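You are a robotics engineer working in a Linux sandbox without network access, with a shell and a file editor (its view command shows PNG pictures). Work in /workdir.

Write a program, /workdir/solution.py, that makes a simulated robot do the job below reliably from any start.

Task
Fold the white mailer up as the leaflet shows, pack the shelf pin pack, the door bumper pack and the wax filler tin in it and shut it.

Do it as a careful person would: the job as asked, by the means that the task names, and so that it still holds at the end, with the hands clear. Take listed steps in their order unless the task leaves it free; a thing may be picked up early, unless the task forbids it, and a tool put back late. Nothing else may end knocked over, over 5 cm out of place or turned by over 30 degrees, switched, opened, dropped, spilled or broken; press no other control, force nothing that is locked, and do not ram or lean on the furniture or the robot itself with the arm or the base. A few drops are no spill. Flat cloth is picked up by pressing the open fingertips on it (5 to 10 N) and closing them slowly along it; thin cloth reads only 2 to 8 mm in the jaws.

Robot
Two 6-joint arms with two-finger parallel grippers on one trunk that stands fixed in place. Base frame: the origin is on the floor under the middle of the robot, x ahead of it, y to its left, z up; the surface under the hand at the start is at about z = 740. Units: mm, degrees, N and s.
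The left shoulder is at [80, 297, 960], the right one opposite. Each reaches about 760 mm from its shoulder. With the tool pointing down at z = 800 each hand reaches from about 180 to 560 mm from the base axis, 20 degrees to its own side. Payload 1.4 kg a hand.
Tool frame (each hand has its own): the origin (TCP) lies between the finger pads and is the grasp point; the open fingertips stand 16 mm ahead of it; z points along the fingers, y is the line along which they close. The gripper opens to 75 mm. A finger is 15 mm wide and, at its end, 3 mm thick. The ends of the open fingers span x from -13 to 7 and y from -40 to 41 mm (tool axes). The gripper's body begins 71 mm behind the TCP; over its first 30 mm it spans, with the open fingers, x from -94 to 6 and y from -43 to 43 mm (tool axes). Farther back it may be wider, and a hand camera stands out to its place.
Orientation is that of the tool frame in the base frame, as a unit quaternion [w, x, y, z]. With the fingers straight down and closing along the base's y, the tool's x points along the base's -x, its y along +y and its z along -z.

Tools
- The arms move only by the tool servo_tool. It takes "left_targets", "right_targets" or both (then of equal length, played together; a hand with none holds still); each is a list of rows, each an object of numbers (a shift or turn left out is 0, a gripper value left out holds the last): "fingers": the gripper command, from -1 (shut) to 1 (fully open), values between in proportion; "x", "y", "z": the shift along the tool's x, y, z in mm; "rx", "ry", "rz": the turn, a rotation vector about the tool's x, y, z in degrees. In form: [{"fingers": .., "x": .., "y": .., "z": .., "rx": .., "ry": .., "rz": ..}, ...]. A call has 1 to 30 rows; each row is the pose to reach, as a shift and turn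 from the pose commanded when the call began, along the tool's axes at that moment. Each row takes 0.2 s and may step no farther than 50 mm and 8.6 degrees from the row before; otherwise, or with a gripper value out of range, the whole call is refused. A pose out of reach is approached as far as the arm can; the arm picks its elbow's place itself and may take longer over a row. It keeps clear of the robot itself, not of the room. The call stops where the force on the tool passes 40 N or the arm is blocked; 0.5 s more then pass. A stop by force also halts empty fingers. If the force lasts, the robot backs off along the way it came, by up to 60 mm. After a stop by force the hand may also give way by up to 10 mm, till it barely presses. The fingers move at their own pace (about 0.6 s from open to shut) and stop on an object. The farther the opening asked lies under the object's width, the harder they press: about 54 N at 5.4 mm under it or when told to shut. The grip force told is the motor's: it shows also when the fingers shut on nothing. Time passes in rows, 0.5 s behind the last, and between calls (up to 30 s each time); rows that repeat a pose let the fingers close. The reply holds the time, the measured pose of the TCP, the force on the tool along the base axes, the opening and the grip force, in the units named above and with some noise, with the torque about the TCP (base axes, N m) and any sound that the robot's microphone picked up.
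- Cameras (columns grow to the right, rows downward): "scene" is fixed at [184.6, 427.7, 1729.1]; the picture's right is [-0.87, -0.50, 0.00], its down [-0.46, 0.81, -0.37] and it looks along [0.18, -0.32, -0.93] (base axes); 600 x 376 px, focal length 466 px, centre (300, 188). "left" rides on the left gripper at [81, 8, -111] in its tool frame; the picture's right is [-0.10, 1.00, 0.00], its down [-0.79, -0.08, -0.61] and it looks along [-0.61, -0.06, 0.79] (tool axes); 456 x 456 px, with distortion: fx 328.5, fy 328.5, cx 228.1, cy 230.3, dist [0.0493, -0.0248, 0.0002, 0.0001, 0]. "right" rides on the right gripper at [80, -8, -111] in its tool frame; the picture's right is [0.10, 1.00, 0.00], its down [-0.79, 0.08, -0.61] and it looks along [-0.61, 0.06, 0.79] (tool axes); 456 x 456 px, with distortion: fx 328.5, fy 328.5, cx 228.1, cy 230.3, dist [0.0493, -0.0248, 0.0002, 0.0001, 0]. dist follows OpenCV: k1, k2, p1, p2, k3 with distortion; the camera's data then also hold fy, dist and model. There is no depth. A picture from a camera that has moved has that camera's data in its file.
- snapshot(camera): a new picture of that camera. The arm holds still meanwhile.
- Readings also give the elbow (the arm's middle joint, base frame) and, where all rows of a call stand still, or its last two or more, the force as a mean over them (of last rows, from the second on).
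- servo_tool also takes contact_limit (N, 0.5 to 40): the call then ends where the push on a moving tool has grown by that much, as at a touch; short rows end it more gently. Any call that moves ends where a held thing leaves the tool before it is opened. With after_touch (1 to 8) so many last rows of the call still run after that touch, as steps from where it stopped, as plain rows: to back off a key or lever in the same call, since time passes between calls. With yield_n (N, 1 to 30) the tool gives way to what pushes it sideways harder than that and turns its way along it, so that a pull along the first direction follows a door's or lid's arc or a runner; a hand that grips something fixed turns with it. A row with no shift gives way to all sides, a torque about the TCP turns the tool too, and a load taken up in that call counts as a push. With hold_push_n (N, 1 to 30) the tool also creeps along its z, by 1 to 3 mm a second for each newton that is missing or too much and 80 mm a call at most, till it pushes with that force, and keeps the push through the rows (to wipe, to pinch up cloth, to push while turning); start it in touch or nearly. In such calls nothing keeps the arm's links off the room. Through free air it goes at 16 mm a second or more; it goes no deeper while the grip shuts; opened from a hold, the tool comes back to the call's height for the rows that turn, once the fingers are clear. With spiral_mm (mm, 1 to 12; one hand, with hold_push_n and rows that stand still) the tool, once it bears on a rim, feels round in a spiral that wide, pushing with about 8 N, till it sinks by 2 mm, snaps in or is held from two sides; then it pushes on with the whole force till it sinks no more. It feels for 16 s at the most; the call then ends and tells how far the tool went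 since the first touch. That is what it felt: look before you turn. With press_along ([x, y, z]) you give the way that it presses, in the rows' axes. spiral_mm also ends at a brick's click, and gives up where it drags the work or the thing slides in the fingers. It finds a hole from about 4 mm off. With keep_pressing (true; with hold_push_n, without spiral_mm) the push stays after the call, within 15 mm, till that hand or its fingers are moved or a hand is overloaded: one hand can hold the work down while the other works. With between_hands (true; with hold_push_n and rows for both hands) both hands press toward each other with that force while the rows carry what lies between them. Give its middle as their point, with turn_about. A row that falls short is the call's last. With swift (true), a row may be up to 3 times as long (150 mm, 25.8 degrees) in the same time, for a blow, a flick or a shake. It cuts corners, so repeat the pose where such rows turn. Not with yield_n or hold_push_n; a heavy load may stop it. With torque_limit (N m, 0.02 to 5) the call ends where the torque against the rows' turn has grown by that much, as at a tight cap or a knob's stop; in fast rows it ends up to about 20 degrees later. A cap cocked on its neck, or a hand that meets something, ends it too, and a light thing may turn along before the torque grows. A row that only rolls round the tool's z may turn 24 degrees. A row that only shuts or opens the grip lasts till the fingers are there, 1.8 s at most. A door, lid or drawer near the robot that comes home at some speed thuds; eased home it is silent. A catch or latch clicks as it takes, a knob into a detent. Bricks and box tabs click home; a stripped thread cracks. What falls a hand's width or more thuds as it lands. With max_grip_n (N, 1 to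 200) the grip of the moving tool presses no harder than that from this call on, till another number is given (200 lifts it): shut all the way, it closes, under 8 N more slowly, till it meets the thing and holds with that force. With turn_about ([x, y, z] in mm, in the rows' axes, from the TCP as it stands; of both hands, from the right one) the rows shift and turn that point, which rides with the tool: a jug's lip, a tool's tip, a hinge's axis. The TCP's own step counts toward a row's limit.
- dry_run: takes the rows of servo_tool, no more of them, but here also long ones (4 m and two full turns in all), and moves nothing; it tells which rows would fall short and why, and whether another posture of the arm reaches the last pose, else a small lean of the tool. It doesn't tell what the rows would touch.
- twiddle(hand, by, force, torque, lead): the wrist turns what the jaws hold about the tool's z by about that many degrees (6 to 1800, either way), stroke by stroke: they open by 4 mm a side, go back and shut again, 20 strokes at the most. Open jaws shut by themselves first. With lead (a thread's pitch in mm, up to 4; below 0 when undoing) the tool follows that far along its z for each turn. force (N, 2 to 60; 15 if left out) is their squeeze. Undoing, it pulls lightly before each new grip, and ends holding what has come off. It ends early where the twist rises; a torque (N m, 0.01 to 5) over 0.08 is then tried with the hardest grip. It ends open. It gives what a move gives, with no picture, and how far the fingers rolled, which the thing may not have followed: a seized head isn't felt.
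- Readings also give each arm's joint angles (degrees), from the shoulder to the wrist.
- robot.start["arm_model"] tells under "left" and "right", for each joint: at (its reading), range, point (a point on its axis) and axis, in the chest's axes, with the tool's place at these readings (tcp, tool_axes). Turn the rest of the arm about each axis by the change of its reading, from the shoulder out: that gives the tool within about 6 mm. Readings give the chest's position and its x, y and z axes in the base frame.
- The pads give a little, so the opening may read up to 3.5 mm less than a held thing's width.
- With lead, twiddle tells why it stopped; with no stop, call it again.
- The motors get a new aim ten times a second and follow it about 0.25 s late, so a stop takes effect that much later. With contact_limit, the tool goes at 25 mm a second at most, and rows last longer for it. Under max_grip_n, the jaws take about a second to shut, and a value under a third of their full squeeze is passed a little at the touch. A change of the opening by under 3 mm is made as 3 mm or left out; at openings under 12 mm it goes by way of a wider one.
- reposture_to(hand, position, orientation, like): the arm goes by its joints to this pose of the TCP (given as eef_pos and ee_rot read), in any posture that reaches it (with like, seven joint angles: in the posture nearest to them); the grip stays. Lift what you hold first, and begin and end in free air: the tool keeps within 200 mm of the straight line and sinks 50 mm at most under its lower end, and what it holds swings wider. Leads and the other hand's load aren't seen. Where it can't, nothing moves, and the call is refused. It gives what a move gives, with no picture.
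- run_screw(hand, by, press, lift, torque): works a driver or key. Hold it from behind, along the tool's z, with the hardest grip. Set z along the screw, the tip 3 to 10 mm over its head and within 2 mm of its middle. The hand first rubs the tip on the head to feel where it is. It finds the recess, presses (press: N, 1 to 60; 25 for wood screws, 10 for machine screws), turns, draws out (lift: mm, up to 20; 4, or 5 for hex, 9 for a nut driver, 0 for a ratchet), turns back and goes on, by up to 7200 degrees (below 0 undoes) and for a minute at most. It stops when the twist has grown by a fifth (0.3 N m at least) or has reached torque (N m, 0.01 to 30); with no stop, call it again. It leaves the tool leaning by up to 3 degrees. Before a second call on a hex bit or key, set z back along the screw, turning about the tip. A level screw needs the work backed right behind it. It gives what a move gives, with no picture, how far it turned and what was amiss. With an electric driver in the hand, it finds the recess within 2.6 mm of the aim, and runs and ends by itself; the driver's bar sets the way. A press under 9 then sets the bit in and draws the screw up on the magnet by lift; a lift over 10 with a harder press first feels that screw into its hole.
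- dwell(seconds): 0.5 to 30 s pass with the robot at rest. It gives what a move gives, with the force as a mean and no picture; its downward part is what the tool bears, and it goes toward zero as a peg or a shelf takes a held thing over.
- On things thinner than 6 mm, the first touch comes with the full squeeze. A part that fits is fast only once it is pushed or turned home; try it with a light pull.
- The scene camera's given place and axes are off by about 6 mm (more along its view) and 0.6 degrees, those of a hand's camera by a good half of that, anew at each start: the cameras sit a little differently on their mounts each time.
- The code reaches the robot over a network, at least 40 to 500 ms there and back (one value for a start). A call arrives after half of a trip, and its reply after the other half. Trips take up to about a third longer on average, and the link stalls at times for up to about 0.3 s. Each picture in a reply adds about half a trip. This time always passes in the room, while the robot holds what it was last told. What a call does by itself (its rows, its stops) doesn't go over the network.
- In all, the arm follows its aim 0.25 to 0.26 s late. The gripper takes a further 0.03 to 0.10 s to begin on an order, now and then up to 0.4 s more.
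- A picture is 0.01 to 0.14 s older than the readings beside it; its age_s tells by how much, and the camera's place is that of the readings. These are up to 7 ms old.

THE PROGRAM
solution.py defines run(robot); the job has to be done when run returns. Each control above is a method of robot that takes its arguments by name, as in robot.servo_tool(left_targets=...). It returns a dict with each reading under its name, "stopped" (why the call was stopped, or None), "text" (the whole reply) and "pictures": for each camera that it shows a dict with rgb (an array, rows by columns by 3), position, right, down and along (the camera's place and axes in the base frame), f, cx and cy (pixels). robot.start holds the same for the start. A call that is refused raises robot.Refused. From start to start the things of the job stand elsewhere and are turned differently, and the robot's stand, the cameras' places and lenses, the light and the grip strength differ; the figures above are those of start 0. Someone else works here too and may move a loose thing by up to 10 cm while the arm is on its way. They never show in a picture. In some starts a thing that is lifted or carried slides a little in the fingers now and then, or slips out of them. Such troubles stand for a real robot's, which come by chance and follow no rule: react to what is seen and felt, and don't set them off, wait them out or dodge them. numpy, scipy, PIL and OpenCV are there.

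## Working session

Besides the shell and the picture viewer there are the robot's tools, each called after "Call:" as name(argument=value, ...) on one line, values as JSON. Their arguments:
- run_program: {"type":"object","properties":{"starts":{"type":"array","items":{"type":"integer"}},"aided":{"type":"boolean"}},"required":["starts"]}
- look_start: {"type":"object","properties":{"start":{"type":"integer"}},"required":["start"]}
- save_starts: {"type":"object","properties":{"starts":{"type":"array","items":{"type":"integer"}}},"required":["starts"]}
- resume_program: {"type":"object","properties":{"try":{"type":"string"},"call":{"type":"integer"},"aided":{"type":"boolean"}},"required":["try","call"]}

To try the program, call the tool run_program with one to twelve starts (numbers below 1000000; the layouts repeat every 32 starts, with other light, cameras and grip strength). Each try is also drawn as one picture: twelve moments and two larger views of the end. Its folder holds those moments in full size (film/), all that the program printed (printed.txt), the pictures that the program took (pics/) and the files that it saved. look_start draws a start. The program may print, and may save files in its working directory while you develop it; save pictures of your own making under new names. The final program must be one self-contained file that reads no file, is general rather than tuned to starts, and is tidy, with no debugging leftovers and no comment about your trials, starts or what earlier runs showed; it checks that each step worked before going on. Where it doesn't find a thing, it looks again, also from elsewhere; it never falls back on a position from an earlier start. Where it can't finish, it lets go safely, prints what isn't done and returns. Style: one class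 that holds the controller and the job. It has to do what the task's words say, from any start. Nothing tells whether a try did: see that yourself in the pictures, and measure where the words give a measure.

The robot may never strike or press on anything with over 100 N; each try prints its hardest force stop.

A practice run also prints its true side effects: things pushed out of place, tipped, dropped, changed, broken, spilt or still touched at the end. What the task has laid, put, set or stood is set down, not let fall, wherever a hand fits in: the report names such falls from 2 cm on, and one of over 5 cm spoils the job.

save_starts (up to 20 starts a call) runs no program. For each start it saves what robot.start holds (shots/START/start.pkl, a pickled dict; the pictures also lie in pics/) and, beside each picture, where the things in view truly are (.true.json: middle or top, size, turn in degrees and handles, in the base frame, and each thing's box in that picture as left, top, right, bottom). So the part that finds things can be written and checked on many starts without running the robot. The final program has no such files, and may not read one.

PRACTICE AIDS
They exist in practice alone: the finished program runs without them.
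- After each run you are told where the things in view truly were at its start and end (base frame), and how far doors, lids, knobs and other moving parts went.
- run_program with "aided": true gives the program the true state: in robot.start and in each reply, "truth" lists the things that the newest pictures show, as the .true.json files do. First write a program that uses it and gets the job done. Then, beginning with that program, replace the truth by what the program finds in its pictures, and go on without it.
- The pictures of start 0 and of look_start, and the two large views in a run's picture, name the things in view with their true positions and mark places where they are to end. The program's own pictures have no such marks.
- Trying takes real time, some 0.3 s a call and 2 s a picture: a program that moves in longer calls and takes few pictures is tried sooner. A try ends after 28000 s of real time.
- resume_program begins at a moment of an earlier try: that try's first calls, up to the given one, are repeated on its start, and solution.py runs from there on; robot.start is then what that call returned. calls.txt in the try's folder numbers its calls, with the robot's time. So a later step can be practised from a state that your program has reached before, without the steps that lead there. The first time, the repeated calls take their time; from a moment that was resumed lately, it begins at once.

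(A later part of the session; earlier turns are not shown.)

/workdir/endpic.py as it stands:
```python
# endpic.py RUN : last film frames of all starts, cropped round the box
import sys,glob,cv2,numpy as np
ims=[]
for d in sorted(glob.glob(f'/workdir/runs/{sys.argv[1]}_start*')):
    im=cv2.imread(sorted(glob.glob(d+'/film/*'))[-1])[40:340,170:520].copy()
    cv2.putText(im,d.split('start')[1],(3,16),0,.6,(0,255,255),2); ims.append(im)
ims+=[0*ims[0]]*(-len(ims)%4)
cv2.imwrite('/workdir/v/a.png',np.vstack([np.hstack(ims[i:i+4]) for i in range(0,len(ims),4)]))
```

Call:
run_program(starts=[1012,1013,1014,1015,1016,1017,1018,1019,1020,1021,1022,1023])

```text
start 1012: the program ran to its end; ended at 1185 s after 581 calls; force stops 0; side effects: none; picture: runs/069_start1012/film.png
truly, at the start (base frame, mm): white mailer middle [349.0, 124.0, 741.0], turned -113.0 degrees; shelf pin pack middle [578.0, -256.0, 749.0], turned -59.0 degrees; white mailer inside top [353.0, 123.0, 743.0], turned -113.0 degrees; door bumper pack middle [556.0, -160.0, 748.0], turned -69.0 degrees; wax filler tin middle [365.0, -166.0, 749.0], turned 169.0 degrees; black liner middle [400.0, -285.0, 747.0], turned 0.0 degrees; white mailer right inner wall middle [272.0, -57.0, 741.0], turned to 0.0 degrees (shut 90.0, open 0.0); white mailer right front ear middle [218.0, 53.0, 741.0], turned to -0.0 degrees (shut 90.0, open 0.0); black liner middle [400.0, -330.0, 747.0], turned 0.0 degrees; white mailer right back ear middle [388.0, -20.0, 741.0], turned to 0.0 degrees (shut 90.0, open 0.0); white mailer front wall middle [263.0, 161.0, 741.0], turned to 0.0 degrees (shut 90.0, open 0.0); white mailer right outer wall middle [300.0, 9.0, 741.0], turned to 0.0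 degrees (shut 90.0, open 0.0); white mailer right wall top middle [285.0, -24.0, 741.0], turned to 0.0 degrees (shut 90.0, open 0.0); white mailer right lid wing middle [479.0, -47.0, 741.0], turned to 0.0 degrees (shut 90.0, open 0.0); yellow square tile middle [363.0, -400.0, 745.0], turned -90.0 degrees; white mailer back wall middle [436.0, 87.0, 741.0], turned to -0.0 degrees (shut 90.0, open 0.0)
truly, at the end (base frame, mm): spin cap middle [270.0, -495.0, 755.0], turned 0.0 degrees; spin cap middle [270.0, -561.0, 755.0], turned 0.0 degrees; blue square tile middle [285.0, -400.0, 745.0], turned -90.0 degrees; yellow square tile middle [363.0, -400.0, 745.0], turned -90.0 degrees; black liner middle [400.0, -330.0, 747.0], turned 0.0 degrees; yellow square tile middle [441.0, -400.0, 745.0], turned -90.0 degrees; setting board middle [455.0, -595.0, 766.0], turned -90.0 degrees; black liner middle [400.0, -285.0, 747.0], turned 0.0 degrees; teal oblong tile middle [295.0, -785.0, 745.0], turned 0.0 degrees; blue square tile middle [519.0, -400.0, 745.0], turned -90.0 degrees; white oblong tile middle [423.0, -785.0, 745.0], turned 0.0 degrees; white oblong tile middle [295.0, -863.0, 745.0], turned 0.0 degrees
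truly, parts that move: white mailer right inner wall turns from 90 (shut) to 0 (open) degrees: 0 at the start, 0 to 137.7 on the way, 99.4 at the end; white mailer right front ear turns from 90 (shut) to 0 (open) degrees: -0 at the start, -34.2 to 152.9 on the way, 89.6 at the end; white mailer right back ear turns from 90 (shut) to 0 (open) degrees: 0 at the start, 0 to 154 on the way, 89.6 at the end; white mailer front wall turns from 90 (shut) to 0 (open) degrees: 0 at the start, 0 to 149.9 on the way, 89.2 at the end; white mailer right outer wall turns from 90 (shut) to 0 (open) degrees: 0 at the start, -3.1 to 90.5 on the way, 89.7 at the end; white mailer right wall top turns from 90 (shut) to 0 (open) degrees: 0 at the start, -0.3 to 82.7 on the way, 79.9 at the end; white mailer right lid wing turns from 90 (shut) to 0 (open) degrees: 0 at the start, -0.4 to 150.1 on the way, 89.1 at the end; white mailer back wall turns from 90 (shut) to 0 (open) degrees: -0 at the start, -0.4 to 91.2 on the way, 91.2 at the end
The mailer is folded, packed and shut.

start 1013: the program ran to its end; ended at 1259 s after 598 calls; force stops 0; side effects: none; picture: runs/069_start1013/film.png
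truly, at the start (base frame, mm): white mailer middle [446.0, 241.0, 741.0], turned -79.0 degrees; shelf pin pack middle [372.0, -35.0, 749.0], turned -64.0 degrees; white mailer inside top [450.0, 241.0, 743.0], turned -79.0 degrees; door bumper pack middle [633.0, 1.0, 748.0], turned 4.0 degrees; wax filler tin middle [584.0, -85.0, 749.0], turned -7.0 degrees; spin cap middle [370.0, -411.0, 755.0], turned 0.0 degrees; spin cap middle [370.0, -345.0, 755.0], turned 0.0 degrees; teal oblong tile middle [395.0, -635.0, 745.0], turned 0.0 degrees; setting board middle [555.0, -445.0, 766.0], turned -90.0 degrees; white mailer front wall middle [354.0, 222.0, 741.0], turned to 0.0 degrees (shut 90.0, open 0.0); white mailer right front ear middle [378.0, 107.0, 741.0], turned to -0.0 degrees (shut 90.0, open 0.0); blue square tile middle [385.0, -250.0, 745.0], turned -90.0 degrees; white oblong tile middle [523.0, -635.0, 745.0], turned 0.0 degrees; white mailer left front ear middle [331.0, 337.0, 741.0], turned to -0.0 degrees (shut 90.0, open 0.0); yellow square tile middle [463.0, -250.0, 745.0], turned -90.0 degrees; white oblong tile middle [395.0, -713.0, 745.0], turned 0.0 degrees
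truly, at the end (base frame, mm): spin cap middle [370.0, -411.0, 755.0], turned 0.0 degrees; spin cap middle [370.0, -345.0, 755.0], turned 0.0 degrees; teal oblong tile middle [395.0, -635.0, 745.0], turned 0.0 degrees; blue square tile middle [385.0, -250.0, 745.0], turned -90.0 degrees; white oblong tile middle [395.0, -713.0, 745.0], turned 0.0 degrees; yellow square tile middle [463.0, -250.0, 745.0], turned -90.0 degrees; white oblong tile middle [523.0, -635.0, 745.0], turned 0.0 degrees; setting board middle [555.0, -445.0, 766.0], turned -90.0 degrees
truly, parts that move: white mailer front wall turns from 90 (shut) to 0 (open) degrees: 0 at the start, 0 to 150.2 on the way, 89.2 at the end; white mailer right front ear turns from 90 (shut) to 0 (open) degrees: -0 at the start, -35.3 to 153.3 on the way, 89.6 at the end; white mailer left front ear turns from 90 (shut) to 0 (open) degrees: -0 at the start, -35.3 to 153 on the way, 89.6 at the end; white mailer left inner wall turns from 90 (shut) to 0 (open) degrees: 0 at the start, 0 to 136.2 on the way, 100.8 at the end; white mailer left wall top turns from 90 (shut) to 0 (open) degrees: 0 at the start, -0.4 to 81.6 on the way, 78.4 at the end; white mailer left outer wall turns from 90 (shut) to 0 (open) degrees: 0 at the start, -0.1 to 90.4 on the way, 89.7 at the end; white mailer left back ear turns from 90 (shut) to 0 (open) degrees: 0 at the start, 0 to 153.6 on the way, 89.6 at the end; white mailer right outer wall turns from 90 (shut) to 0 (open) degrees: 0 at the start, -3.3 to 90.4 on the way, 89.7 at the end
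The mailer is folded, packed and shut.

start 1014: the program ran to its end; ended at 1414 s after 724 calls; force stops 0; side effects: none; picture: runs/069_start1014/film.png
truly, at the start (base frame, mm): white mailer middle [391.0, 195.0, 741.0], turned -118.0 degrees; shelf pin pack middle [437.0, -78.0, 749.0], turned 46.0 degrees; white mailer inside top [394.0, 193.0, 743.0], turned -118.0 degrees; door bumper pack middle [349.0, -131.0, 748.0], turned 93.0 degrees; wax filler tin middle [672.0, -63.0, 749.0], turned 55.0 degrees; spin cap middle [320.0, -511.0, 755.0], turned 0.0 degrees; spin cap middle [320.0, -445.0, 755.0], turned 0.0 degrees; blue square tile middle [335.0, -350.0, 745.0], turned -90.0 degrees; white mailer right front ear middle [254.0, 135.0, 741.0], turned to -0.0 degrees (shut 90.0, open 0.0); yellow square tile middle [413.0, -350.0, 745.0], turned -90.0 degrees; setting board middle [505.0, -545.0, 766.0], turned -90.0 degrees; white mailer front wall middle [308.0, 239.0, 741.0], turned to 0.0 degrees (shut 90.0, open 0.0); white mailer right outer wall middle [332.0, 84.0, 741.0], turned to 0.0 degrees (shut 90.0, open 0.0); white mailer right wall top middle [315.0, 52.0, 741.0], turned to 0.0 degrees (shut 90.0, open 0.0); yellow square tile middle [491.0, -350.0, 745.0], turned -90.0 degrees; white mailer right inner wall middle [298.0, 21.0, 741.0], turned to 0.0 degrees (shut 90.0, open 0.0)
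truly, at the end (base frame, mm): white mailer middle [405.0, -6.0, 741.0], turned -99.0 degrees; shelf pin pack middle [417.0, 36.0, 752.0], turned 80.0 degrees; white mailer inside top [409.0, -6.0, 743.0], turned -99.0 degrees; door bumper pack middle [381.0, -26.0, 751.0], turned 171.0 degrees; wax filler tin middle [433.0, -47.0, 752.0], turned 27.0 degrees; spin cap middle [320.0, -511.0, 755.0], turned 0.0 degrees; spin cap middle [320.0, -445.0, 755.0], turned 0.0 degrees; blue square tile middle [335.0, -350.0, 745.0], turned -90.0 degrees; yellow square tile middle [413.0, -350.0, 745.0], turned -90.0 degrees; teal oblong tile middle [345.0, -735.0, 745.0], turned 0.0 degrees; setting board middle [505.0, -545.0, 766.0], turned -90.0 degrees; yellow square tile middle [491.0, -350.0, 745.0], turned -90.0 degrees; black liner middle [450.0, -280.0, 747.0], turned 0.0 degrees; white oblong tile middle [345.0, -813.0, 745.0], turned 0.0 degrees; black liner middle [450.0, -235.0, 747.0], turned 0.0 degrees; white oblong tile middle [473.0, -735.0, 745.0], turned 0.0 degrees
truly, parts that move: white mailer right front ear turns from 90 (shut) to 0 (open) degrees: -0 at the start, -38.3 to 153.7 on the way, 89.6 at the end; white mailer front wall turns from 90 (shut) to 0 (open) degrees: 0 at the start, 0 to 150.8 on the way, 90.6 at the end; white mailer right outer wall turns from 90 (shut) to 0 (open) degrees: 0 at the start, -2.8 to 90.4 on the way, 89.7 at the end; white mailer right wall top turns from 90 (shut) to 0 (open) degrees: 0 at the start, -0.4 to 80.6 on the way, 77.5 at the end; white mailer right inner wall turns from 90 (shut) to 0 (open) degrees: 0 at the start, 0 to 138.5 on the way, 101.7 at the end; white mailer left front ear turns from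 90 (shut) to 0 (open) degrees: -0 at the start, -38.3 to 153.5 on the way, 89.6 at the end; white mailer left outer wall turns from 90 (shut) to 0 (open) degrees: 0 at the start, -0.1 to 90.4 on the way, 89.7 at the end; white mailer left wall top turns from 90 (shut) to 0 (open) degrees: 0 at the start, -0.3 to 80.4 on the way, 76.3 at the end
Gave up: the lid flap is not to be seen. Not done: shut the lid.

start 1015: the program ran to its end; ended at 1190 s after 647 calls; force stops 0; side effects: none; picture: runs/069_start1015/film.png
truly, at the start (base frame, mm): white mailer middle [324.0, 100.0, 741.0], turned -94.0 degrees; shelf pin pack middle [340.0, -174.0, 749.0], turned -87.0 degrees; white mailer inside top [328.0, 100.0, 743.0], turned -94.0 degrees; door bumper pack middle [541.0, -128.0, 748.0], turned 0.0 degrees; wax filler tin middle [458.0, -142.0, 749.0], turned -10.0 degrees; black liner middle [400.0, -235.0, 747.0], turned 0.0 degrees; black liner middle [400.0, -280.0, 747.0], turned 0.0 degrees; white mailer left outer wall middle [332.0, 226.0, 741.0], turned to 0.0 degrees (shut 90.0, open 0.0); white mailer left back ear middle [424.0, 212.0, 741.0], turned to 0.0 degrees (shut 90.0, open 0.0); white mailer left wall top middle [334.0, 262.0, 741.0], turned to 0.0 degrees (shut 90.0, open 0.0); white mailer back wall middle [418.0, 94.0, 741.0], turned to -0.0 degrees (shut 90.0, open 0.0); yellow square tile middle [363.0, -350.0, 745.0], turned -90.0 degrees; white mailer left front ear middle [239.0, 223.0, 741.0], turned to -0.0 degrees (shut 90.0, open 0.0); white mailer left inner wall middle [336.0, 297.0, 741.0], turned to 0.0 degrees (shut 90.0, open 0.0); white mailer right inner wall middle [312.0, -97.0, 741.0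], turned to 0.0 degrees (shut 90.0, open 0.0); blue square tile middle [285.0, -350.0, 745.0], turned -90.0 degrees
truly, at the end (base frame, mm): spin cap middle [270.0, -511.0, 755.0], turned 0.0 degrees; spin cap middle [270.0, -445.0, 755.0], turned 0.0 degrees; blue square tile middle [285.0, -350.0, 745.0], turned -90.0 degrees; yellow square tile middle [363.0, -350.0, 745.0], turned -90.0 degrees; teal oblong tile middle [295.0, -735.0, 745.0], turned 0.0 degrees; setting board middle [455.0, -545.0, 766.0], turned -90.0 degrees; yellow square tile middle [441.0, -350.0, 745.0], turned -90.0 degrees; black liner middle [400.0, -280.0, 747.0], turned 0.0 degrees; black liner middle [400.0, -235.0, 747.0], turned 0.0 degrees; white oblong tile middle [295.0, -813.0, 745.0], turned 0.0 degrees; white oblong tile middle [423.0, -735.0, 745.0], turned 0.0 degrees; blue square tile middle [519.0, -350.0, 745.0], turned -90.0 degrees
truly, parts that move: white mailer left outer wall turns from 90 (shut) to 0 (open) degrees: 0 at the start, -0.1 to 90.5 on the way, 89.7 at the end; white mailer left back ear turns from 90 (shut) to 0 (open) degrees: 0 at the start, 0 to 153.6 on the way, 89.6 at the end; white mailer left wall top turns from 90 (shut) to 0 (open) degrees: 0 at the start, -0.3 to 80.7 on the way, 77.3 at the end; white mailer back wall turns from 90 (shut) to 0 (open) degrees: -0 at the start, -1.4 to 91.2 on the way, 91.2 at the end; white mailer left front ear turns from 90 (shut) to 0 (open) degrees: -0 at the start, -38.5 to 153.3 on the way, 89.6 at the end; white mailer left inner wall turns from 90 (shut) to 0 (open) degrees: 0 at the start, 0 to 138.2 on the way, 101.9 at the end; white mailer right inner wall turns from 90 (shut) to 0 (open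) degrees: 0 at the start, 0 to 135.5 on the way, 101.6 at the end; white mailer left lid wing turns from 90 (shut) to 0 (open) degrees: 0 at the start, -0.1 to 150.5 on the way, 89.3 at the end
The mailer is folded, packed and shut.

start 1016: the program ran to its end; ended at 1332 s after 706 calls; force stops 0; side effects: none; picture: runs/069_start1016/film.png
truly, at the start (base frame, mm): white mailer middle [401.0, 188.0, 741.0], turned -149.0 degrees; shelf pin pack middle [498.0, -143.0, 749.0], turned -86.0 degrees; white mailer inside top [403.0, 185.0, 743.0], turned -149.0 degrees; door bumper pack middle [499.0, -223.0, 748.0], turned 107.0 degrees; wax filler tin middle [347.0, -154.0, 749.0], turned -146.0 degrees; spin cap middle [320.0, -495.0, 755.0], turned 0.0 degrees; spin cap middle [320.0, -561.0, 755.0], turned 0.0 degrees; white mailer right outer wall middle [293.0, 123.0, 741.0], turned to -0.0 degrees (shut 90.0, open 0.0); white mailer right wall top middle [262.0, 105.0, 741.0], turned to -0.0 degrees (shut 90.0, open 0.0); white mailer right back ear middle [348.0, 48.0, 741.0], turned to 0.0 degrees (shut 90.0, open 0.0); white mailer right inner wall middle [232.0, 87.0, 741.0], turned to -0.0 degrees (shut 90.0, open 0.0); blue square tile middle [335.0, -400.0, 745.0], turned -90.0 degrees; white mailer right front ear middle [253.0, 207.0, 741.0], turned to -0.0 degrees (shut 90.0, open 0.0); yellow square tile middle [413.0, -400.0, 745.0], turned -90.0 degrees; white mailer back wall middle [450.0, 108.0, 741.0], turned to -0.0 degrees (shut 90.0, open 0.0); white mailer front wall middle [353.0, 269.0, 741.0], turned to 0.0 degrees (shut 90.0, open 0.0)
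truly, at the end (base frame, mm): spin cap middle [320.0, -495.0, 755.0], turned 0.0 degrees; spin cap middle [320.0, -561.0, 755.0], turned 0.0 degrees; blue square tile middle [335.0, -400.0, 745.0], turned -90.0 degrees; yellow square tile middle [413.0, -400.0, 745.0], turned -90.0 degrees; black liner middle [450.0, -330.0, 747.0], turned 0.0 degrees; yellow square tile middle [491.0, -400.0, 745.0], turned -90.0 degrees; teal oblong tile middle [345.0, -785.0, 745.0], turned 0.0 degrees; setting board middle [505.0, -595.0, 766.0], turned -90.0 degrees; black liner middle [450.0, -285.0, 747.0], turned 0.0 degrees
truly, parts that move: white mailer right outer wall turns from 90 (shut) to 0 (open) degrees: -0 at the start, -2.5 to 90.5 on the way, 89.7 at the end; white mailer right wall top turns from 90 (shut) to 0 (open) degrees: -0 at the start, -0.2 to 81.4 on the way, 78.2 at the end; white mailer right back ear turns from 90 (shut) to 0 (open) degrees: 0 at the start, 0 to 153.9 on the way, 89.6 at the end; white mailer right inner wall turns from 90 (shut) to 0 (open) degrees: -0 at the start, -0 to 139.5 on the way, 101 at the end; white mailer right front ear turns from 90 (shut) to 0 (open) degrees: -0 at the start, -36.8 to 152.7 on the way, 89.6 at the end; white mailer back wall turns from 90 (shut) to 0 (open) degrees: -0 at the start, -0.4 to 91.4 on the way, 89.4 at the end; white mailer front wall turns from 90 (shut) to 0 (open) degrees: 0 at the start, 0 to 150.5 on the way, 89.3 at the end; white mailer left front ear turns from 90 (shut) to 0 (open) degrees: -0 at the start, -36.8 to 153 on the way, 89.5 at the end
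The mailer is folded, packed and shut.

start 1017: the program ran to its end; ended at 1115 s after 592 calls; force stops 0; side effects: none; picture: runs/069_start1017/film.png
truly, at the start (base frame, mm): white mailer middle [471.0, 123.0, 741.0], turned -71.0 degrees; shelf pin pack middle [579.0, -210.0, 749.0], turned -154.0 degrees; white mailer inside top [475.0, 125.0, 743.0], turned -71.0 degrees; door bumper pack middle [691.0, -38.0, 748.0], turned 128.0 degrees; wax filler tin middle [398.0, -149.0, 749.0], turned -76.0 degrees; white mailer right front ear middle [421.0, -18.0, 741.0], turned to -0.0 degrees (shut 90.0, open 0.0); black liner middle [550.0, -285.0, 747.0], turned 0.0 degrees; white mailer front wall middle [383.0, 93.0, 741.0], turned to 0.0 degrees (shut 90.0, open 0.0); blue square tile middle [435.0, -400.0, 745.0], turned -90.0 degrees; white mailer right inner wall middle [535.0, -63.0, 741.0], turned to 0.0 degrees (shut 90.0, open 0.0); white mailer left front ear middle [346.0, 205.0, 741.0], turned to -0.0 degrees (shut 90.0, open 0.0); black liner middle [550.0, -330.0, 747.0], turned 0.0 degrees; white mailer right wall top middle [523.0, -30.0, 741.0], turned to 0.0 degrees (shut 90.0, open 0.0); white mailer right outer wall middle [512.0, 4.0, 741.0], turned to 0.0 degrees (shut 90.0, open 0.0); yellow square tile middle [513.0, -400.0, 745.0], turned -90.0 degrees; spin cap middle [420.0, -495.0, 755.0], turned 0.0 degrees
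truly, at the end (base frame, mm): spin cap middle [420.0, -495.0, 755.0], turned 0.0 degrees; spin cap middle [420.0, -561.0, 755.0], turned 0.0 degrees; blue square tile middle [435.0, -400.0, 745.0], turned -90.0 degrees; yellow square tile middle [513.0, -400.0, 745.0], turned -90.0 degrees
truly, parts that move: white mailer right front ear turns from 90 (shut) to 0 (open) degrees: -0 at the start, -41.5 to 153.4 on the way, 89.6 at the end; white mailer front wall turns from 90 (shut) to 0 (open) degrees: 0 at the start, 0 to 151.7 on the way, 89.3 at the end; white mailer right inner wall turns from 90 (shut) to 0 (open) degrees: 0 at the start, 0 to 138.9 on the way, 98.1 at the end; white mailer left front ear turns from 90 (shut) to 0 (open) degrees: -0 at the start, -41.5 to 153.7 on the way, 89.6 at the end; white mailer right wall top turns from 90 (shut) to 0 (open) degrees: 0 at the start, -0.3 to 84.2 on the way, 81.2 at the end; white mailer right outer wall turns from 90 (shut) to 0 (open) degrees: 0 at the start, -2.7 to 90.4 on the way, 89.6 at the end; white mailer left inner wall turns from 90 (shut) to 0 (open) degrees: 0 at the start, 0 to 138.4 on the way, 101.8 at the end; white mailer left wall top turns from 90 (shut) to 0 (open) degrees: 0 at the start, -0.4 to 80.2 on the way, 77.4 at the end
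The mailer is folded, packed and shut.

start 1018: the program ran to its end; ended at 1237 s after 602 calls; force stops 0; side effects: none; picture: runs/069_start1018/film.png
truly, at the start (base frame, mm): white mailer middle [433.0, 180.0, 741.0], turned -92.0 degrees; shelf pin pack middle [597.0, -18.0, 749.0], turned -126.0 degrees; white mailer inside top [437.0, 180.0, 743.0], turned -92.0 degrees; door bumper pack middle [563.0, -112.0, 748.0], turned 72.0 degrees; wax filler tin middle [439.0, -119.0, 749.0], turned -65.0 degrees; spin cap middle [420.0, -461.0, 755.0], turned 0.0 degrees; spin cap middle [420.0, -395.0, 755.0], turned 0.0 degrees; white mailer front wall middle [340.0, 183.0, 741.0], turned to 0.0 degrees (shut 90.0, open 0.0); white mailer right front ear middle [337.0, 66.0, 741.0], turned to -0.0 degrees (shut 90.0, open 0.0); white mailer left front ear middle [344.0, 300.0, 741.0], turned to -0.0 degrees (shut 90.0, open 0.0); white mailer right outer wall middle [429.0, 54.0, 741.0], turned to 0.0 degrees (shut 90.0, open 0.0); blue square tile middle [435.0, -300.0, 745.0], turned -90.0 degrees; white mailer right wall top middle [428.0, 18.0, 741.0], turned to 0.0 degrees (shut 90.0, open 0.0); white mailer left outer wall middle [437.0, 306.0, 741.0], turned to 0.0 degrees (shut 90.0, open 0.0); white mailer right inner wall middle [427.0, -17.0, 741.0], turned to 0.0 degrees (shut 90.0, open 0.0); white mailer back wall middle [527.0, 177.0, 741.0], turned to -0.0 degrees (shut 90.0, open 0.0)
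truly, at the end (base frame, mm): spin cap middle [420.0, -461.0, 755.0], turned 0.0 degrees; spin cap middle [420.0, -395.0, 755.0], turned 0.0 degrees; blue square tile middle [435.0, -300.0, 745.0], turned -90.0 degrees; teal oblong tile middle [445.0, -685.0, 745.0], turned 0.0 degrees; white oblong tile middle [445.0, -763.0, 745.0], turned 0.0 degrees; yellow square tile middle [513.0, -300.0, 745.0], turned -90.0 degrees
truly, parts that move: white mailer front wall turns from 90 (shut) to 0 (open) degrees: 0 at the start, 0 to 149 on the way, 89.3 at the end; white mailer right front ear turns from 90 (shut) to 0 (open) degrees: -0 at the start, -30.4 to 153.2 on the way, 89.6 at the end; white mailer left front ear turns from 90 (shut) to 0 (open) degrees: -0 at the start, -30.4 to 153.3 on the way, 89.6 at the end; white mailer right outer wall turns from 90 (shut) to 0 (open) degrees: 0 at the start, -4.6 to 90.4 on the way, 89.6 at the end; white mailer right wall top turns from 90 (shut) to 0 (open) degrees: 0 at the start, -0.3 to 83.5 on the way, 81.1 at the end; white mailer left outer wall turns from 90 (shut) to 0 (open) degrees: 0 at the start, -2.1 to 90.4 on the way, 89.7 at the end; white mailer right inner wall turns from 90 (shut) to 0 (open) degrees: 0 at the start, -0.1 to 139.4 on the way, 98.2 at the end; white mailer back wall turns from 90 (shut) to 0 (open) degrees: -0 at the start, -0.4 to 91.2 on the way, 91.2 at the end
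The mailer is folded, packed and shut.

start 1019: the program ran to its end; ended at 1143 s after 610 calls; force stops 0; side effects: none; picture: runs/069_start1019/film.png
truly, at the start (base frame, mm): white mailer middle [443.0, 181.0, 741.0], turned 18.0 degrees; shelf pin pack middle [458.0, -64.0, 749.0], turned 51.0 degrees; white mailer inside top [442.0, 184.0, 743.0], turned 18.0 degrees; door bumper pack middle [559.0, -52.0, 748.0], turned 41.0 degrees; wax filler tin middle [337.0, -95.0, 749.0], turned -14.0 degrees; spin cap middle [320.0, -445.0, 755.0], turned 0.0 degrees; spin cap middle [320.0, -511.0, 755.0], turned 0.0 degrees; blue square tile middle [335.0, -350.0, 745.0], turned -90.0 degrees; white mailer left outer wall middle [323.0, 141.0, 741.0], turned to -0.0 degrees (shut 90.0, open 0.0); white mailer left wall top middle [289.0, 129.0, 741.0], turned to 0.0 degrees (shut 90.0, open 0.0); white mailer left inner wall middle [256.0, 118.0, 741.0], turned to -0.0 degrees (shut 90.0, open 0.0); white mailer left back ear middle [302.0, 231.0, 741.0], turned to 0.0 degrees (shut 90.0, open 0.0); white mailer left front ear middle [361.0, 56.0, 741.0], turned to -0.0 degrees (shut 90.0, open 0.0); yellow square tile middle [413.0, -350.0, 745.0], turned -90.0 degrees; white mailer back wall middle [413.0, 270.0, 741.0], turned to -0.0 degrees (shut 90.0, open 0.0); white mailer front wall middle [472.0, 92.0, 741.0], turned to 0.0 degrees (shut 90.0, open 0.0)
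truly, at the end (base frame, mm): spin cap middle [320.0, -511.0, 755.0], turned 0.0 degrees; spin cap middle [320.0, -445.0, 755.0], turned 0.0 degrees; blue square tile middle [335.0, -350.0, 745.0], turned -90.0 degrees; yellow square tile middle [413.0, -350.0, 745.0], turned -90.0 degrees; teal oblong tile middle [345.0, -735.0, 745.0], turned 0.0 degrees; setting board middle [505.0, -545.0, 766.0], turned -90.0 degrees; yellow square tile middle [491.0, -350.0, 745.0], turned -90.0 degrees; black liner middle [450.0, -280.0, 747.0], turned 0.0 degrees; white oblong tile middle [345.0, -813.0, 745.0], turned 0.0 degrees; black liner middle [450.0, -235.0, 747.0], turned 0.0 degrees; white oblong tile middle [473.0, -735.0, 745.0], turned 0.0 degrees
truly, parts that move: white mailer left outer wall turns from 90 (shut) to 0 (open) degrees: -0 at the start, -0.1 to 90.4 on the way, 89.7 at the end; white mailer left wall top turns from 90 (shut) to 0 (open) degrees: 0 at the start, -0.3 to 82.2 on the way, 78.6 at the end; white mailer left inner wall turns from 90 (shut) to 0 (open) degrees: -0 at the start, -0 to 136.2 on the way, 100.6 at the end; white mailer left back ear turns from 90 (shut) to 0 (open) degrees: 0 at the start, 0 to 153.5 on the way, 89.5 at the end; white mailer left front ear turns from 90 (shut) to 0 (open) degrees: -0 at the start, -39.5 to 152.9 on the way, 89.6 at the end; white mailer back wall turns from 90 (shut) to 0 (open) degrees: -0 at the start, -0.4 to 91.2 on the way, 91.2 at the end; white mailer front wall turns from 90 (shut) to 0 (open) degrees: 0 at the start, 0 to 151.2 on the way, 89.3 at the end; white mailer left lid wing turns from 90 (shut) to 0 (open) degrees: 0 at the start, -1.6 to 150.2 on the way, 89.1 at the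 end
The mailer is folded, packed and shut.

start 1020: the program ran to its end; ended at 1083 s after 608 calls; force stops 0; side effects: none; picture: runs/069_start1020/film.png
truly, at the start (base frame, mm): white mailer middle [383.0, 93.0, 741.0], turned -84.0 degrees; shelf pin pack middle [497.0, -212.0, 749.0], turned 143.0 degrees; white mailer inside top [387.0, 93.0, 743.0], turned -84.0 degrees; door bumper pack middle [647.0, -149.0, 748.0], turned -135.0 degrees; wax filler tin middle [355.0, -234.0, 749.0], turned -4.0 degrees; white mailer front wall middle [290.0, 83.0, 741.0], turned to 0.0 degrees (shut 90.0, open 0.0); white mailer right front ear middle [304.0, -34.0, 741.0], turned to -0.0 degrees (shut 90.0, open 0.0); white mailer right outer wall middle [397.0, -32.0, 741.0], turned to 0.0 degrees (shut 90.0, open 0.0); white mailer left front ear middle [278.0, 200.0, 741.0], turned to -0.0 degrees (shut 90.0, open 0.0); white mailer left outer wall middle [369.0, 218.0, 741.0], turned to 0.0 degrees (shut 90.0, open 0.0); white mailer back wall middle [477.0, 103.0, 741.0], turned to -0.0 degrees (shut 90.0, open 0.0); white mailer right wall top middle [401.0, -68.0, 741.0], turned to 0.0 degrees (shut 90.0, open 0.0); white mailer left wall top middle [365.0, 254.0, 741.0], turned to 0.0 degrees (shut 90.0, open 0.0); white mailer right back ear middle [488.0, -14.0, 741.0], turned to 0.0 degrees (shut 90.0, open 0.0); white mailer right inner wall middle [405.0, -103.0, 741.0], turned to 0.0 degrees (shut 90.0, open 0.0); white mailer left back ear middle [462.0, 220.0, 741.0], turned to 0.0 degrees (shut 90.0, open 0.0)
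truly, at the end (base frame, mm): spin cap middle [320.0, -545.0, 755.0], turned 0.0 degrees; blue square tile middle [335.0, -450.0, 745.0], turned -90.0 degrees; spin cap middle [320.0, -611.0, 755.0], turned 0.0 degrees; yellow square tile middle [413.0, -450.0, 745.0], turned -90.0 degrees; black liner middle [450.0, -380.0, 747.0], turned 0.0 degrees; black liner middle [450.0, -335.0, 747.0], turned 0.0 degrees; yellow square tile middle [491.0, -450.0, 745.0], turned -90.0 degrees; setting board middle [505.0, -645.0, 766.0], turned -90.0 degrees; teal oblong tile middle [345.0, -835.0, 745.0], turned 0.0 degrees; blue square tile middle [569.0, -450.0, 745.0], turned -90.0 degrees
truly, parts that move: white mailer front wall turns from 90 (shut) to 0 (open) degrees: 0 at the start, 0 to 151.1 on the way, 89.2 at the end; white mailer right front ear turns from 90 (shut) to 0 (open) degrees: -0 at the start, -38.9 to 153.3 on the way, 89.5 at the end; white mailer right outer wall turns from 90 (shut) to 0 (open) degrees: 0 at the start, -3.4 to 90.5 on the way, 89.6 at the end; white mailer left front ear turns from 90 (shut) to 0 (open) degrees: -0 at the start, -38.9 to 153.5 on the way, 89.5 at the end; white mailer left outer wall turns from 90 (shut) to 0 (open) degrees: 0 at the start, -0.1 to 90.4 on the way, 89.6 at the end; white mailer back wall turns from 90 (shut) to 0 (open) degrees: -0 at the start, -0.4 to 91.2 on the way, 91.1 at the end; white mailer right wall top turns from 90 (shut) to 0 (open) degrees: 0 at the start, -0.3 to 88.9 on the way, 86.1 at the end; white mailer left wall top turns from 90 (shut) to 0 (open) degrees: 0 at the start, -0.3 to 88.2 on the way, 85.4 at the end
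The mailer is folded, packed and shut.

start 1021: the program ran to its end; ended at 1264 s after 650 calls; force stops 1, the hardest at 40 N; side effects: none; picture: runs/069_start1021/film.png
truly, at the start (base frame, mm): white mailer middle [462.0, 302.0, 741.0], turned -123.0 degrees; shelf pin pack middle [681.0, -37.0, 749.0], turned -171.0 degrees; white mailer inside top [465.0, 300.0, 743.0], turned -123.0 degrees; door bumper pack middle [489.0, 47.0, 748.0], turned 53.0 degrees; wax filler tin middle [456.0, -56.0, 749.0], turned 19.0 degrees; white mailer right front ear middle [320.0, 253.0, 741.0], turned to -0.0 degrees (shut 90.0, open 0.0); spin cap middle [370.0, -411.0, 755.0], turned 0.0 degrees; spin cap middle [370.0, -345.0, 755.0], turned 0.0 degrees; white mailer right outer wall middle [393.0, 196.0, 741.0], turned to 0.0 degrees (shut 90.0, open 0.0); white mailer right wall top middle [374.0, 166.0, 741.0], turned to 0.0 degrees (shut 90.0, open 0.0); white mailer front wall middle [383.0, 353.0, 741.0], turned to 0.0 degrees (shut 90.0, open 0.0); white mailer right inner wall middle [355.0, 136.0, 741.0], turned to 0.0 degrees (shut 90.0, open 0.0); blue square tile middle [385.0, -250.0, 745.0], turned -90.0 degrees; white mailer right back ear middle [476.0, 153.0, 741.0], turned to 0.0 degrees (shut 90.0, open 0.0); yellow square tile middle [463.0, -250.0, 745.0], turned -90.0 degrees; white mailer back wall middle [541.0, 251.0, 741.0], turned to -0.0 degrees (shut 90.0, open 0.0)
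truly, at the end (base frame, mm): spin cap middle [370.0, -411.0, 755.0], turned 0.0 degrees; spin cap middle [370.0, -345.0, 755.0], turned 0.0 degrees; teal oblong tile middle [395.0, -635.0, 745.0], turned 0.0 degrees; white oblong tile middle [395.0, -713.0, 745.0], turned 0.0 degrees; blue square tile middle [385.0, -250.0, 745.0], turned -90.0 degrees; white oblong tile middle [523.0, -635.0, 745.0], turned 0.0 degrees; setting board middle [555.0, -445.0, 766.0], turned -90.0 degrees; yellow square tile middle [463.0, -250.0, 745.0], turned -90.0 degrees
truly, parts that move: white mailer right front ear turns from 90 (shut) to 0 (open) degrees: -0 at the start, -32.6 to 153.4 on the way, 89.6 at the end; white mailer right outer wall turns from 90 (shut) to 0 (open) degrees: 0 at the start, -4 to 90.5 on the way, 89.7 at the end; white mailer right wall top turns from 90 (shut) to 0 (open) degrees: 0 at the start, -0.4 to 80.3 on the way, 77.2 at the end; white mailer front wall turns from 90 (shut) to 0 (open) degrees: 0 at the start, 0 to 149.5 on the way, 89.3 at the end; white mailer right inner wall turns from 90 (shut) to 0 (open) degrees: 0 at the start, -0.2 to 138.5 on the way, 102 at the end; white mailer right back ear turns from 90 (shut) to 0 (open) degrees: 0 at the start, 0 to 153.9 on the way, 89.6 at the end; white mailer back wall turns from 90 (shut) to 0 (open) degrees: -0 at the start, -0.3 to 91.2 on the way, 91.2 at the end; white mailer left front ear turns from 90 (shut) to 0 (open) degrees: -0 at the start, -32.6 to 153.5 on the way, 89.6 at the end
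The mailer is folded, packed and shut.

start 1022: the program ran to its end; ended at 1062 s after 586 calls; force stops 0; side effects: none; picture: runs/069_start1022/film.png
truly, at the start (base frame, mm): white mailer middle [321.0, 85.0, 741.0], turned -103.0 degrees; shelf pin pack middle [410.0, -210.0, 749.0], turned 120.0 degrees; white mailer inside top [325.0, 84.0, 743.0], turned -103.0 degrees; door bumper pack middle [581.0, -145.0, 748.0], turned 97.0 degrees; wax filler tin middle [260.0, -222.0, 749.0], turned 83.0 degrees; black liner middle [400.0, -285.0, 747.0], turned 0.0 degrees; black liner middle [400.0, -330.0, 747.0], turned 0.0 degrees; white mailer right inner wall middle [277.0, -108.0, 741.0], turned to 0.0 degrees (shut 90.0, open 0.0); white mailer front wall middle [230.0, 105.0, 741.0], turned to 0.0 degrees (shut 90.0, open 0.0); white mailer right wall top middle [285.0, -73.0, 741.0], turned to 0.0 degrees (shut 90.0, open 0.0); yellow square tile middle [363.0, -400.0, 745.0], turned -90.0 degrees; blue square tile middle [285.0, -400.0, 745.0], turned -90.0 degrees; white mailer right back ear middle [385.0, -51.0, 741.0], turned to 0.0 degrees (shut 90.0, open 0.0); white mailer right front ear middle [204.0, -9.0, 741.0], turned to -0.0 degrees (shut 90.0, open 0.0); white mailer right outer wall middle [293.0, -38.0, 741.0], turned to 0.0 degrees (shut 90.0, open 0.0); yellow square tile middle [441.0, -400.0, 745.0], turned -90.0 degrees
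truly, at the end (base frame, mm): spin cap middle [270.0, -495.0, 755.0], turned 0.0 degrees; spin cap middle [270.0, -561.0, 755.0], turned 0.0 degrees; blue square tile middle [285.0, -400.0, 745.0], turned -90.0 degrees; yellow square tile middle [363.0, -400.0, 745.0], turned -90.0 degrees; black liner middle [400.0, -330.0, 747.0], turned 0.0 degrees; yellow square tile middle [441.0, -400.0, 745.0], turned -90.0 degrees; setting board middle [455.0, -595.0, 766.0], turned -90.0 degrees; black liner middle [400.0, -285.0, 747.0], turned 0.0 degrees; teal oblong tile middle [295.0, -785.0, 745.0], turned 0.0 degrees; blue square tile middle [519.0, -400.0, 745.0], turned -90.0 degrees; white oblong tile middle [423.0, -785.0, 745.0], turned 0.0 degrees; white oblong tile middle [295.0, -863.0, 745.0], turned 0.0 degrees
truly, parts that move: white mailer right inner wall turns from 90 (shut) to 0 (open) degrees: 0 at the start, 0 to 139.7 on the way, 102 at the end; white mailer front wall turns from 90 (shut) to 0 (open) degrees: 0 at the start, -0.1 to 149.9 on the way, 89.2 at the end; white mailer right wall top turns from 90 (shut) to 0 (open) degrees: 0 at the start, -0.1 to 80.6 on the way, 77.2 at the end; white mailer right back ear turns from 90 (shut) to 0 (open) degrees: 0 at the start, 0 to 154.2 on the way, 89.6 at the end; white mailer right front ear turns from 90 (shut) to 0 (open) degrees: -0 at the start, -34.1 to 153.7 on the way, 89.6 at the end; white mailer right outer wall turns from 90 (shut) to 0 (open) degrees: 0 at the start, -2.4 to 90.4 on the way, 89.7 at the end; white mailer left inner wall turns from 90 (shut) to 0 (open) degrees: 0 at the start, 0 to 135.2 on the way, 98.7 at the end; white mailer left wall top turns from 90 (shut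) to 0 (open) degrees: 0 at the start, -0.4 to 83.5 on the way, 80.6 at the end
The mailer is folded, packed and shut.

start 1023: the program ran to its end; ended at 1279 s after 601 calls; force stops 0; side effects: none; picture: runs/069_start1023/film.png
truly, at the start (base frame, mm): white mailer middle [365.0, 203.0, 741.0], turned -77.0 degrees; shelf pin pack middle [431.0, -122.0, 749.0], turned 3.0 degrees; white mailer inside top [369.0, 204.0, 743.0], turned -77.0 degrees; door bumper pack middle [585.0, -14.0, 748.0], turned -33.0 degrees; wax filler tin middle [311.0, -108.0, 749.0], turned -83.0 degrees; white mailer front wall middle [274.0, 182.0, 741.0], turned to 0.0 degrees (shut 90.0, open 0.0); white mailer right outer wall middle [393.0, 80.0, 741.0], turned to 0.0 degrees (shut 90.0, open 0.0); white mailer back wall middle [457.0, 224.0, 741.0], turned to -0.0 degrees (shut 90.0, open 0.0); white mailer right front ear middle [301.0, 68.0, 741.0], turned to -0.0 degrees (shut 90.0, open 0.0); white mailer right wall top middle [401.0, 45.0, 741.0], turned to 0.0 degrees (shut 90.0, open 0.0); white mailer right back ear middle [482.0, 109.0, 741.0], turned to 0.0 degrees (shut 90.0, open 0.0); white mailer right inner wall middle [409.0, 11.0, 741.0], turned to 0.0 degrees (shut 90.0, open 0.0); black liner middle [450.0, -185.0, 747.0], turned 0.0 degrees; white mailer left outer wall middle [337.0, 326.0, 741.0], turned to 0.0 degrees (shut 90.0, open 0.0); white mailer left front ear middle [249.0, 297.0, 741.0], turned to -0.0 degrees (shut 90.0, open 0.0); black liner middle [450.0, -230.0, 747.0], turned 0.0 degrees
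truly, at the end (base frame, mm): spin cap middle [320.0, -461.0, 755.0], turned 0.0 degrees; spin cap middle [320.0, -395.0, 755.0], turned 0.0 degrees; blue square tile middle [335.0, -300.0, 745.0], turned -90.0 degrees; teal oblong tile middle [345.0, -685.0, 745.0], turned 0.0 degrees; yellow square tile middle [413.0, -300.0, 745.0], turned -90.0 degrees; white oblong tile middle [345.0, -763.0, 745.0], turned 0.0 degrees; setting board middle [505.0, -495.0, 766.0], turned -90.0 degrees; yellow square tile middle [491.0, -300.0, 745.0], turned -90.0 degrees; black liner middle [450.0, -230.0, 747.0], turned 0.0 degrees
truly, parts that move: white mailer front wall turns from 90 (shut) to 0 (open) degrees: 0 at the start, 0 to 151.7 on the way, 89.2 at the end; white mailer right outer wall turns from 90 (shut) to 0 (open) degrees: 0 at the start, -4 to 90.4 on the way, 89.7 at the end; white mailer back wall turns from 90 (shut) to 0 (open) degrees: -0 at the start, -0.4 to 91.2 on the way, 91.2 at the end; white mailer right front ear turns from 90 (shut) to 0 (open) degrees: -0 at the start, -41.1 to 153.3 on the way, 89.6 at the end; white mailer right wall top turns from 90 (shut) to 0 (open) degrees: 0 at the start, -0.3 to 80.3 on the way, 77.7 at the end; white mailer right back ear turns from 90 (shut) to 0 (open) degrees: 0 at the start, 0 to 154.4 on the way, 89.6 at the end; white mailer right inner wall turns from 90 (shut) to 0 (open) degrees: 0 at the start, 0 to 138.7 on the way, 101.5 at the end; white mailer left outer wall turns from 90 (shut) to 0 (open) degrees: 0 at the start, -0.1 to 90.5 on the way, 89.7 at the end
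The mailer is folded, packed and shut.
```

```bash
cd /workdir && cmp solution.py final_069.py && python3 endpic.py 069 && ls runs/069_start1014 runs/069_start1014/pics | tail -42 | tr '\n' ' '
```

```text
653_scene.json 653_scene.png 654_left.json 654_left.png 665_scene.json 665_scene.png 666_right.json 666_right.png 695_scene.json 695_scene.png 696_left.json 696_left.png 706_scene.json 706_scene.png 708_scene.json 708_scene.png 709_left.json 709_left.png 710_scene.json 710_scene.png 711_left.json 711_left.png 722_scene.json 722_scene.png 723_right.json 723_right.png 731_scene.json 731_scene.png 732_left.json 732_left.png 736_scene.json 736_scene.png 737_left.json 737_left.png 739_scene.json 739_scene.png 740_left.json 740_left.png 742_scene.json 742_scene.png 743_left.json 743_left.png 
```

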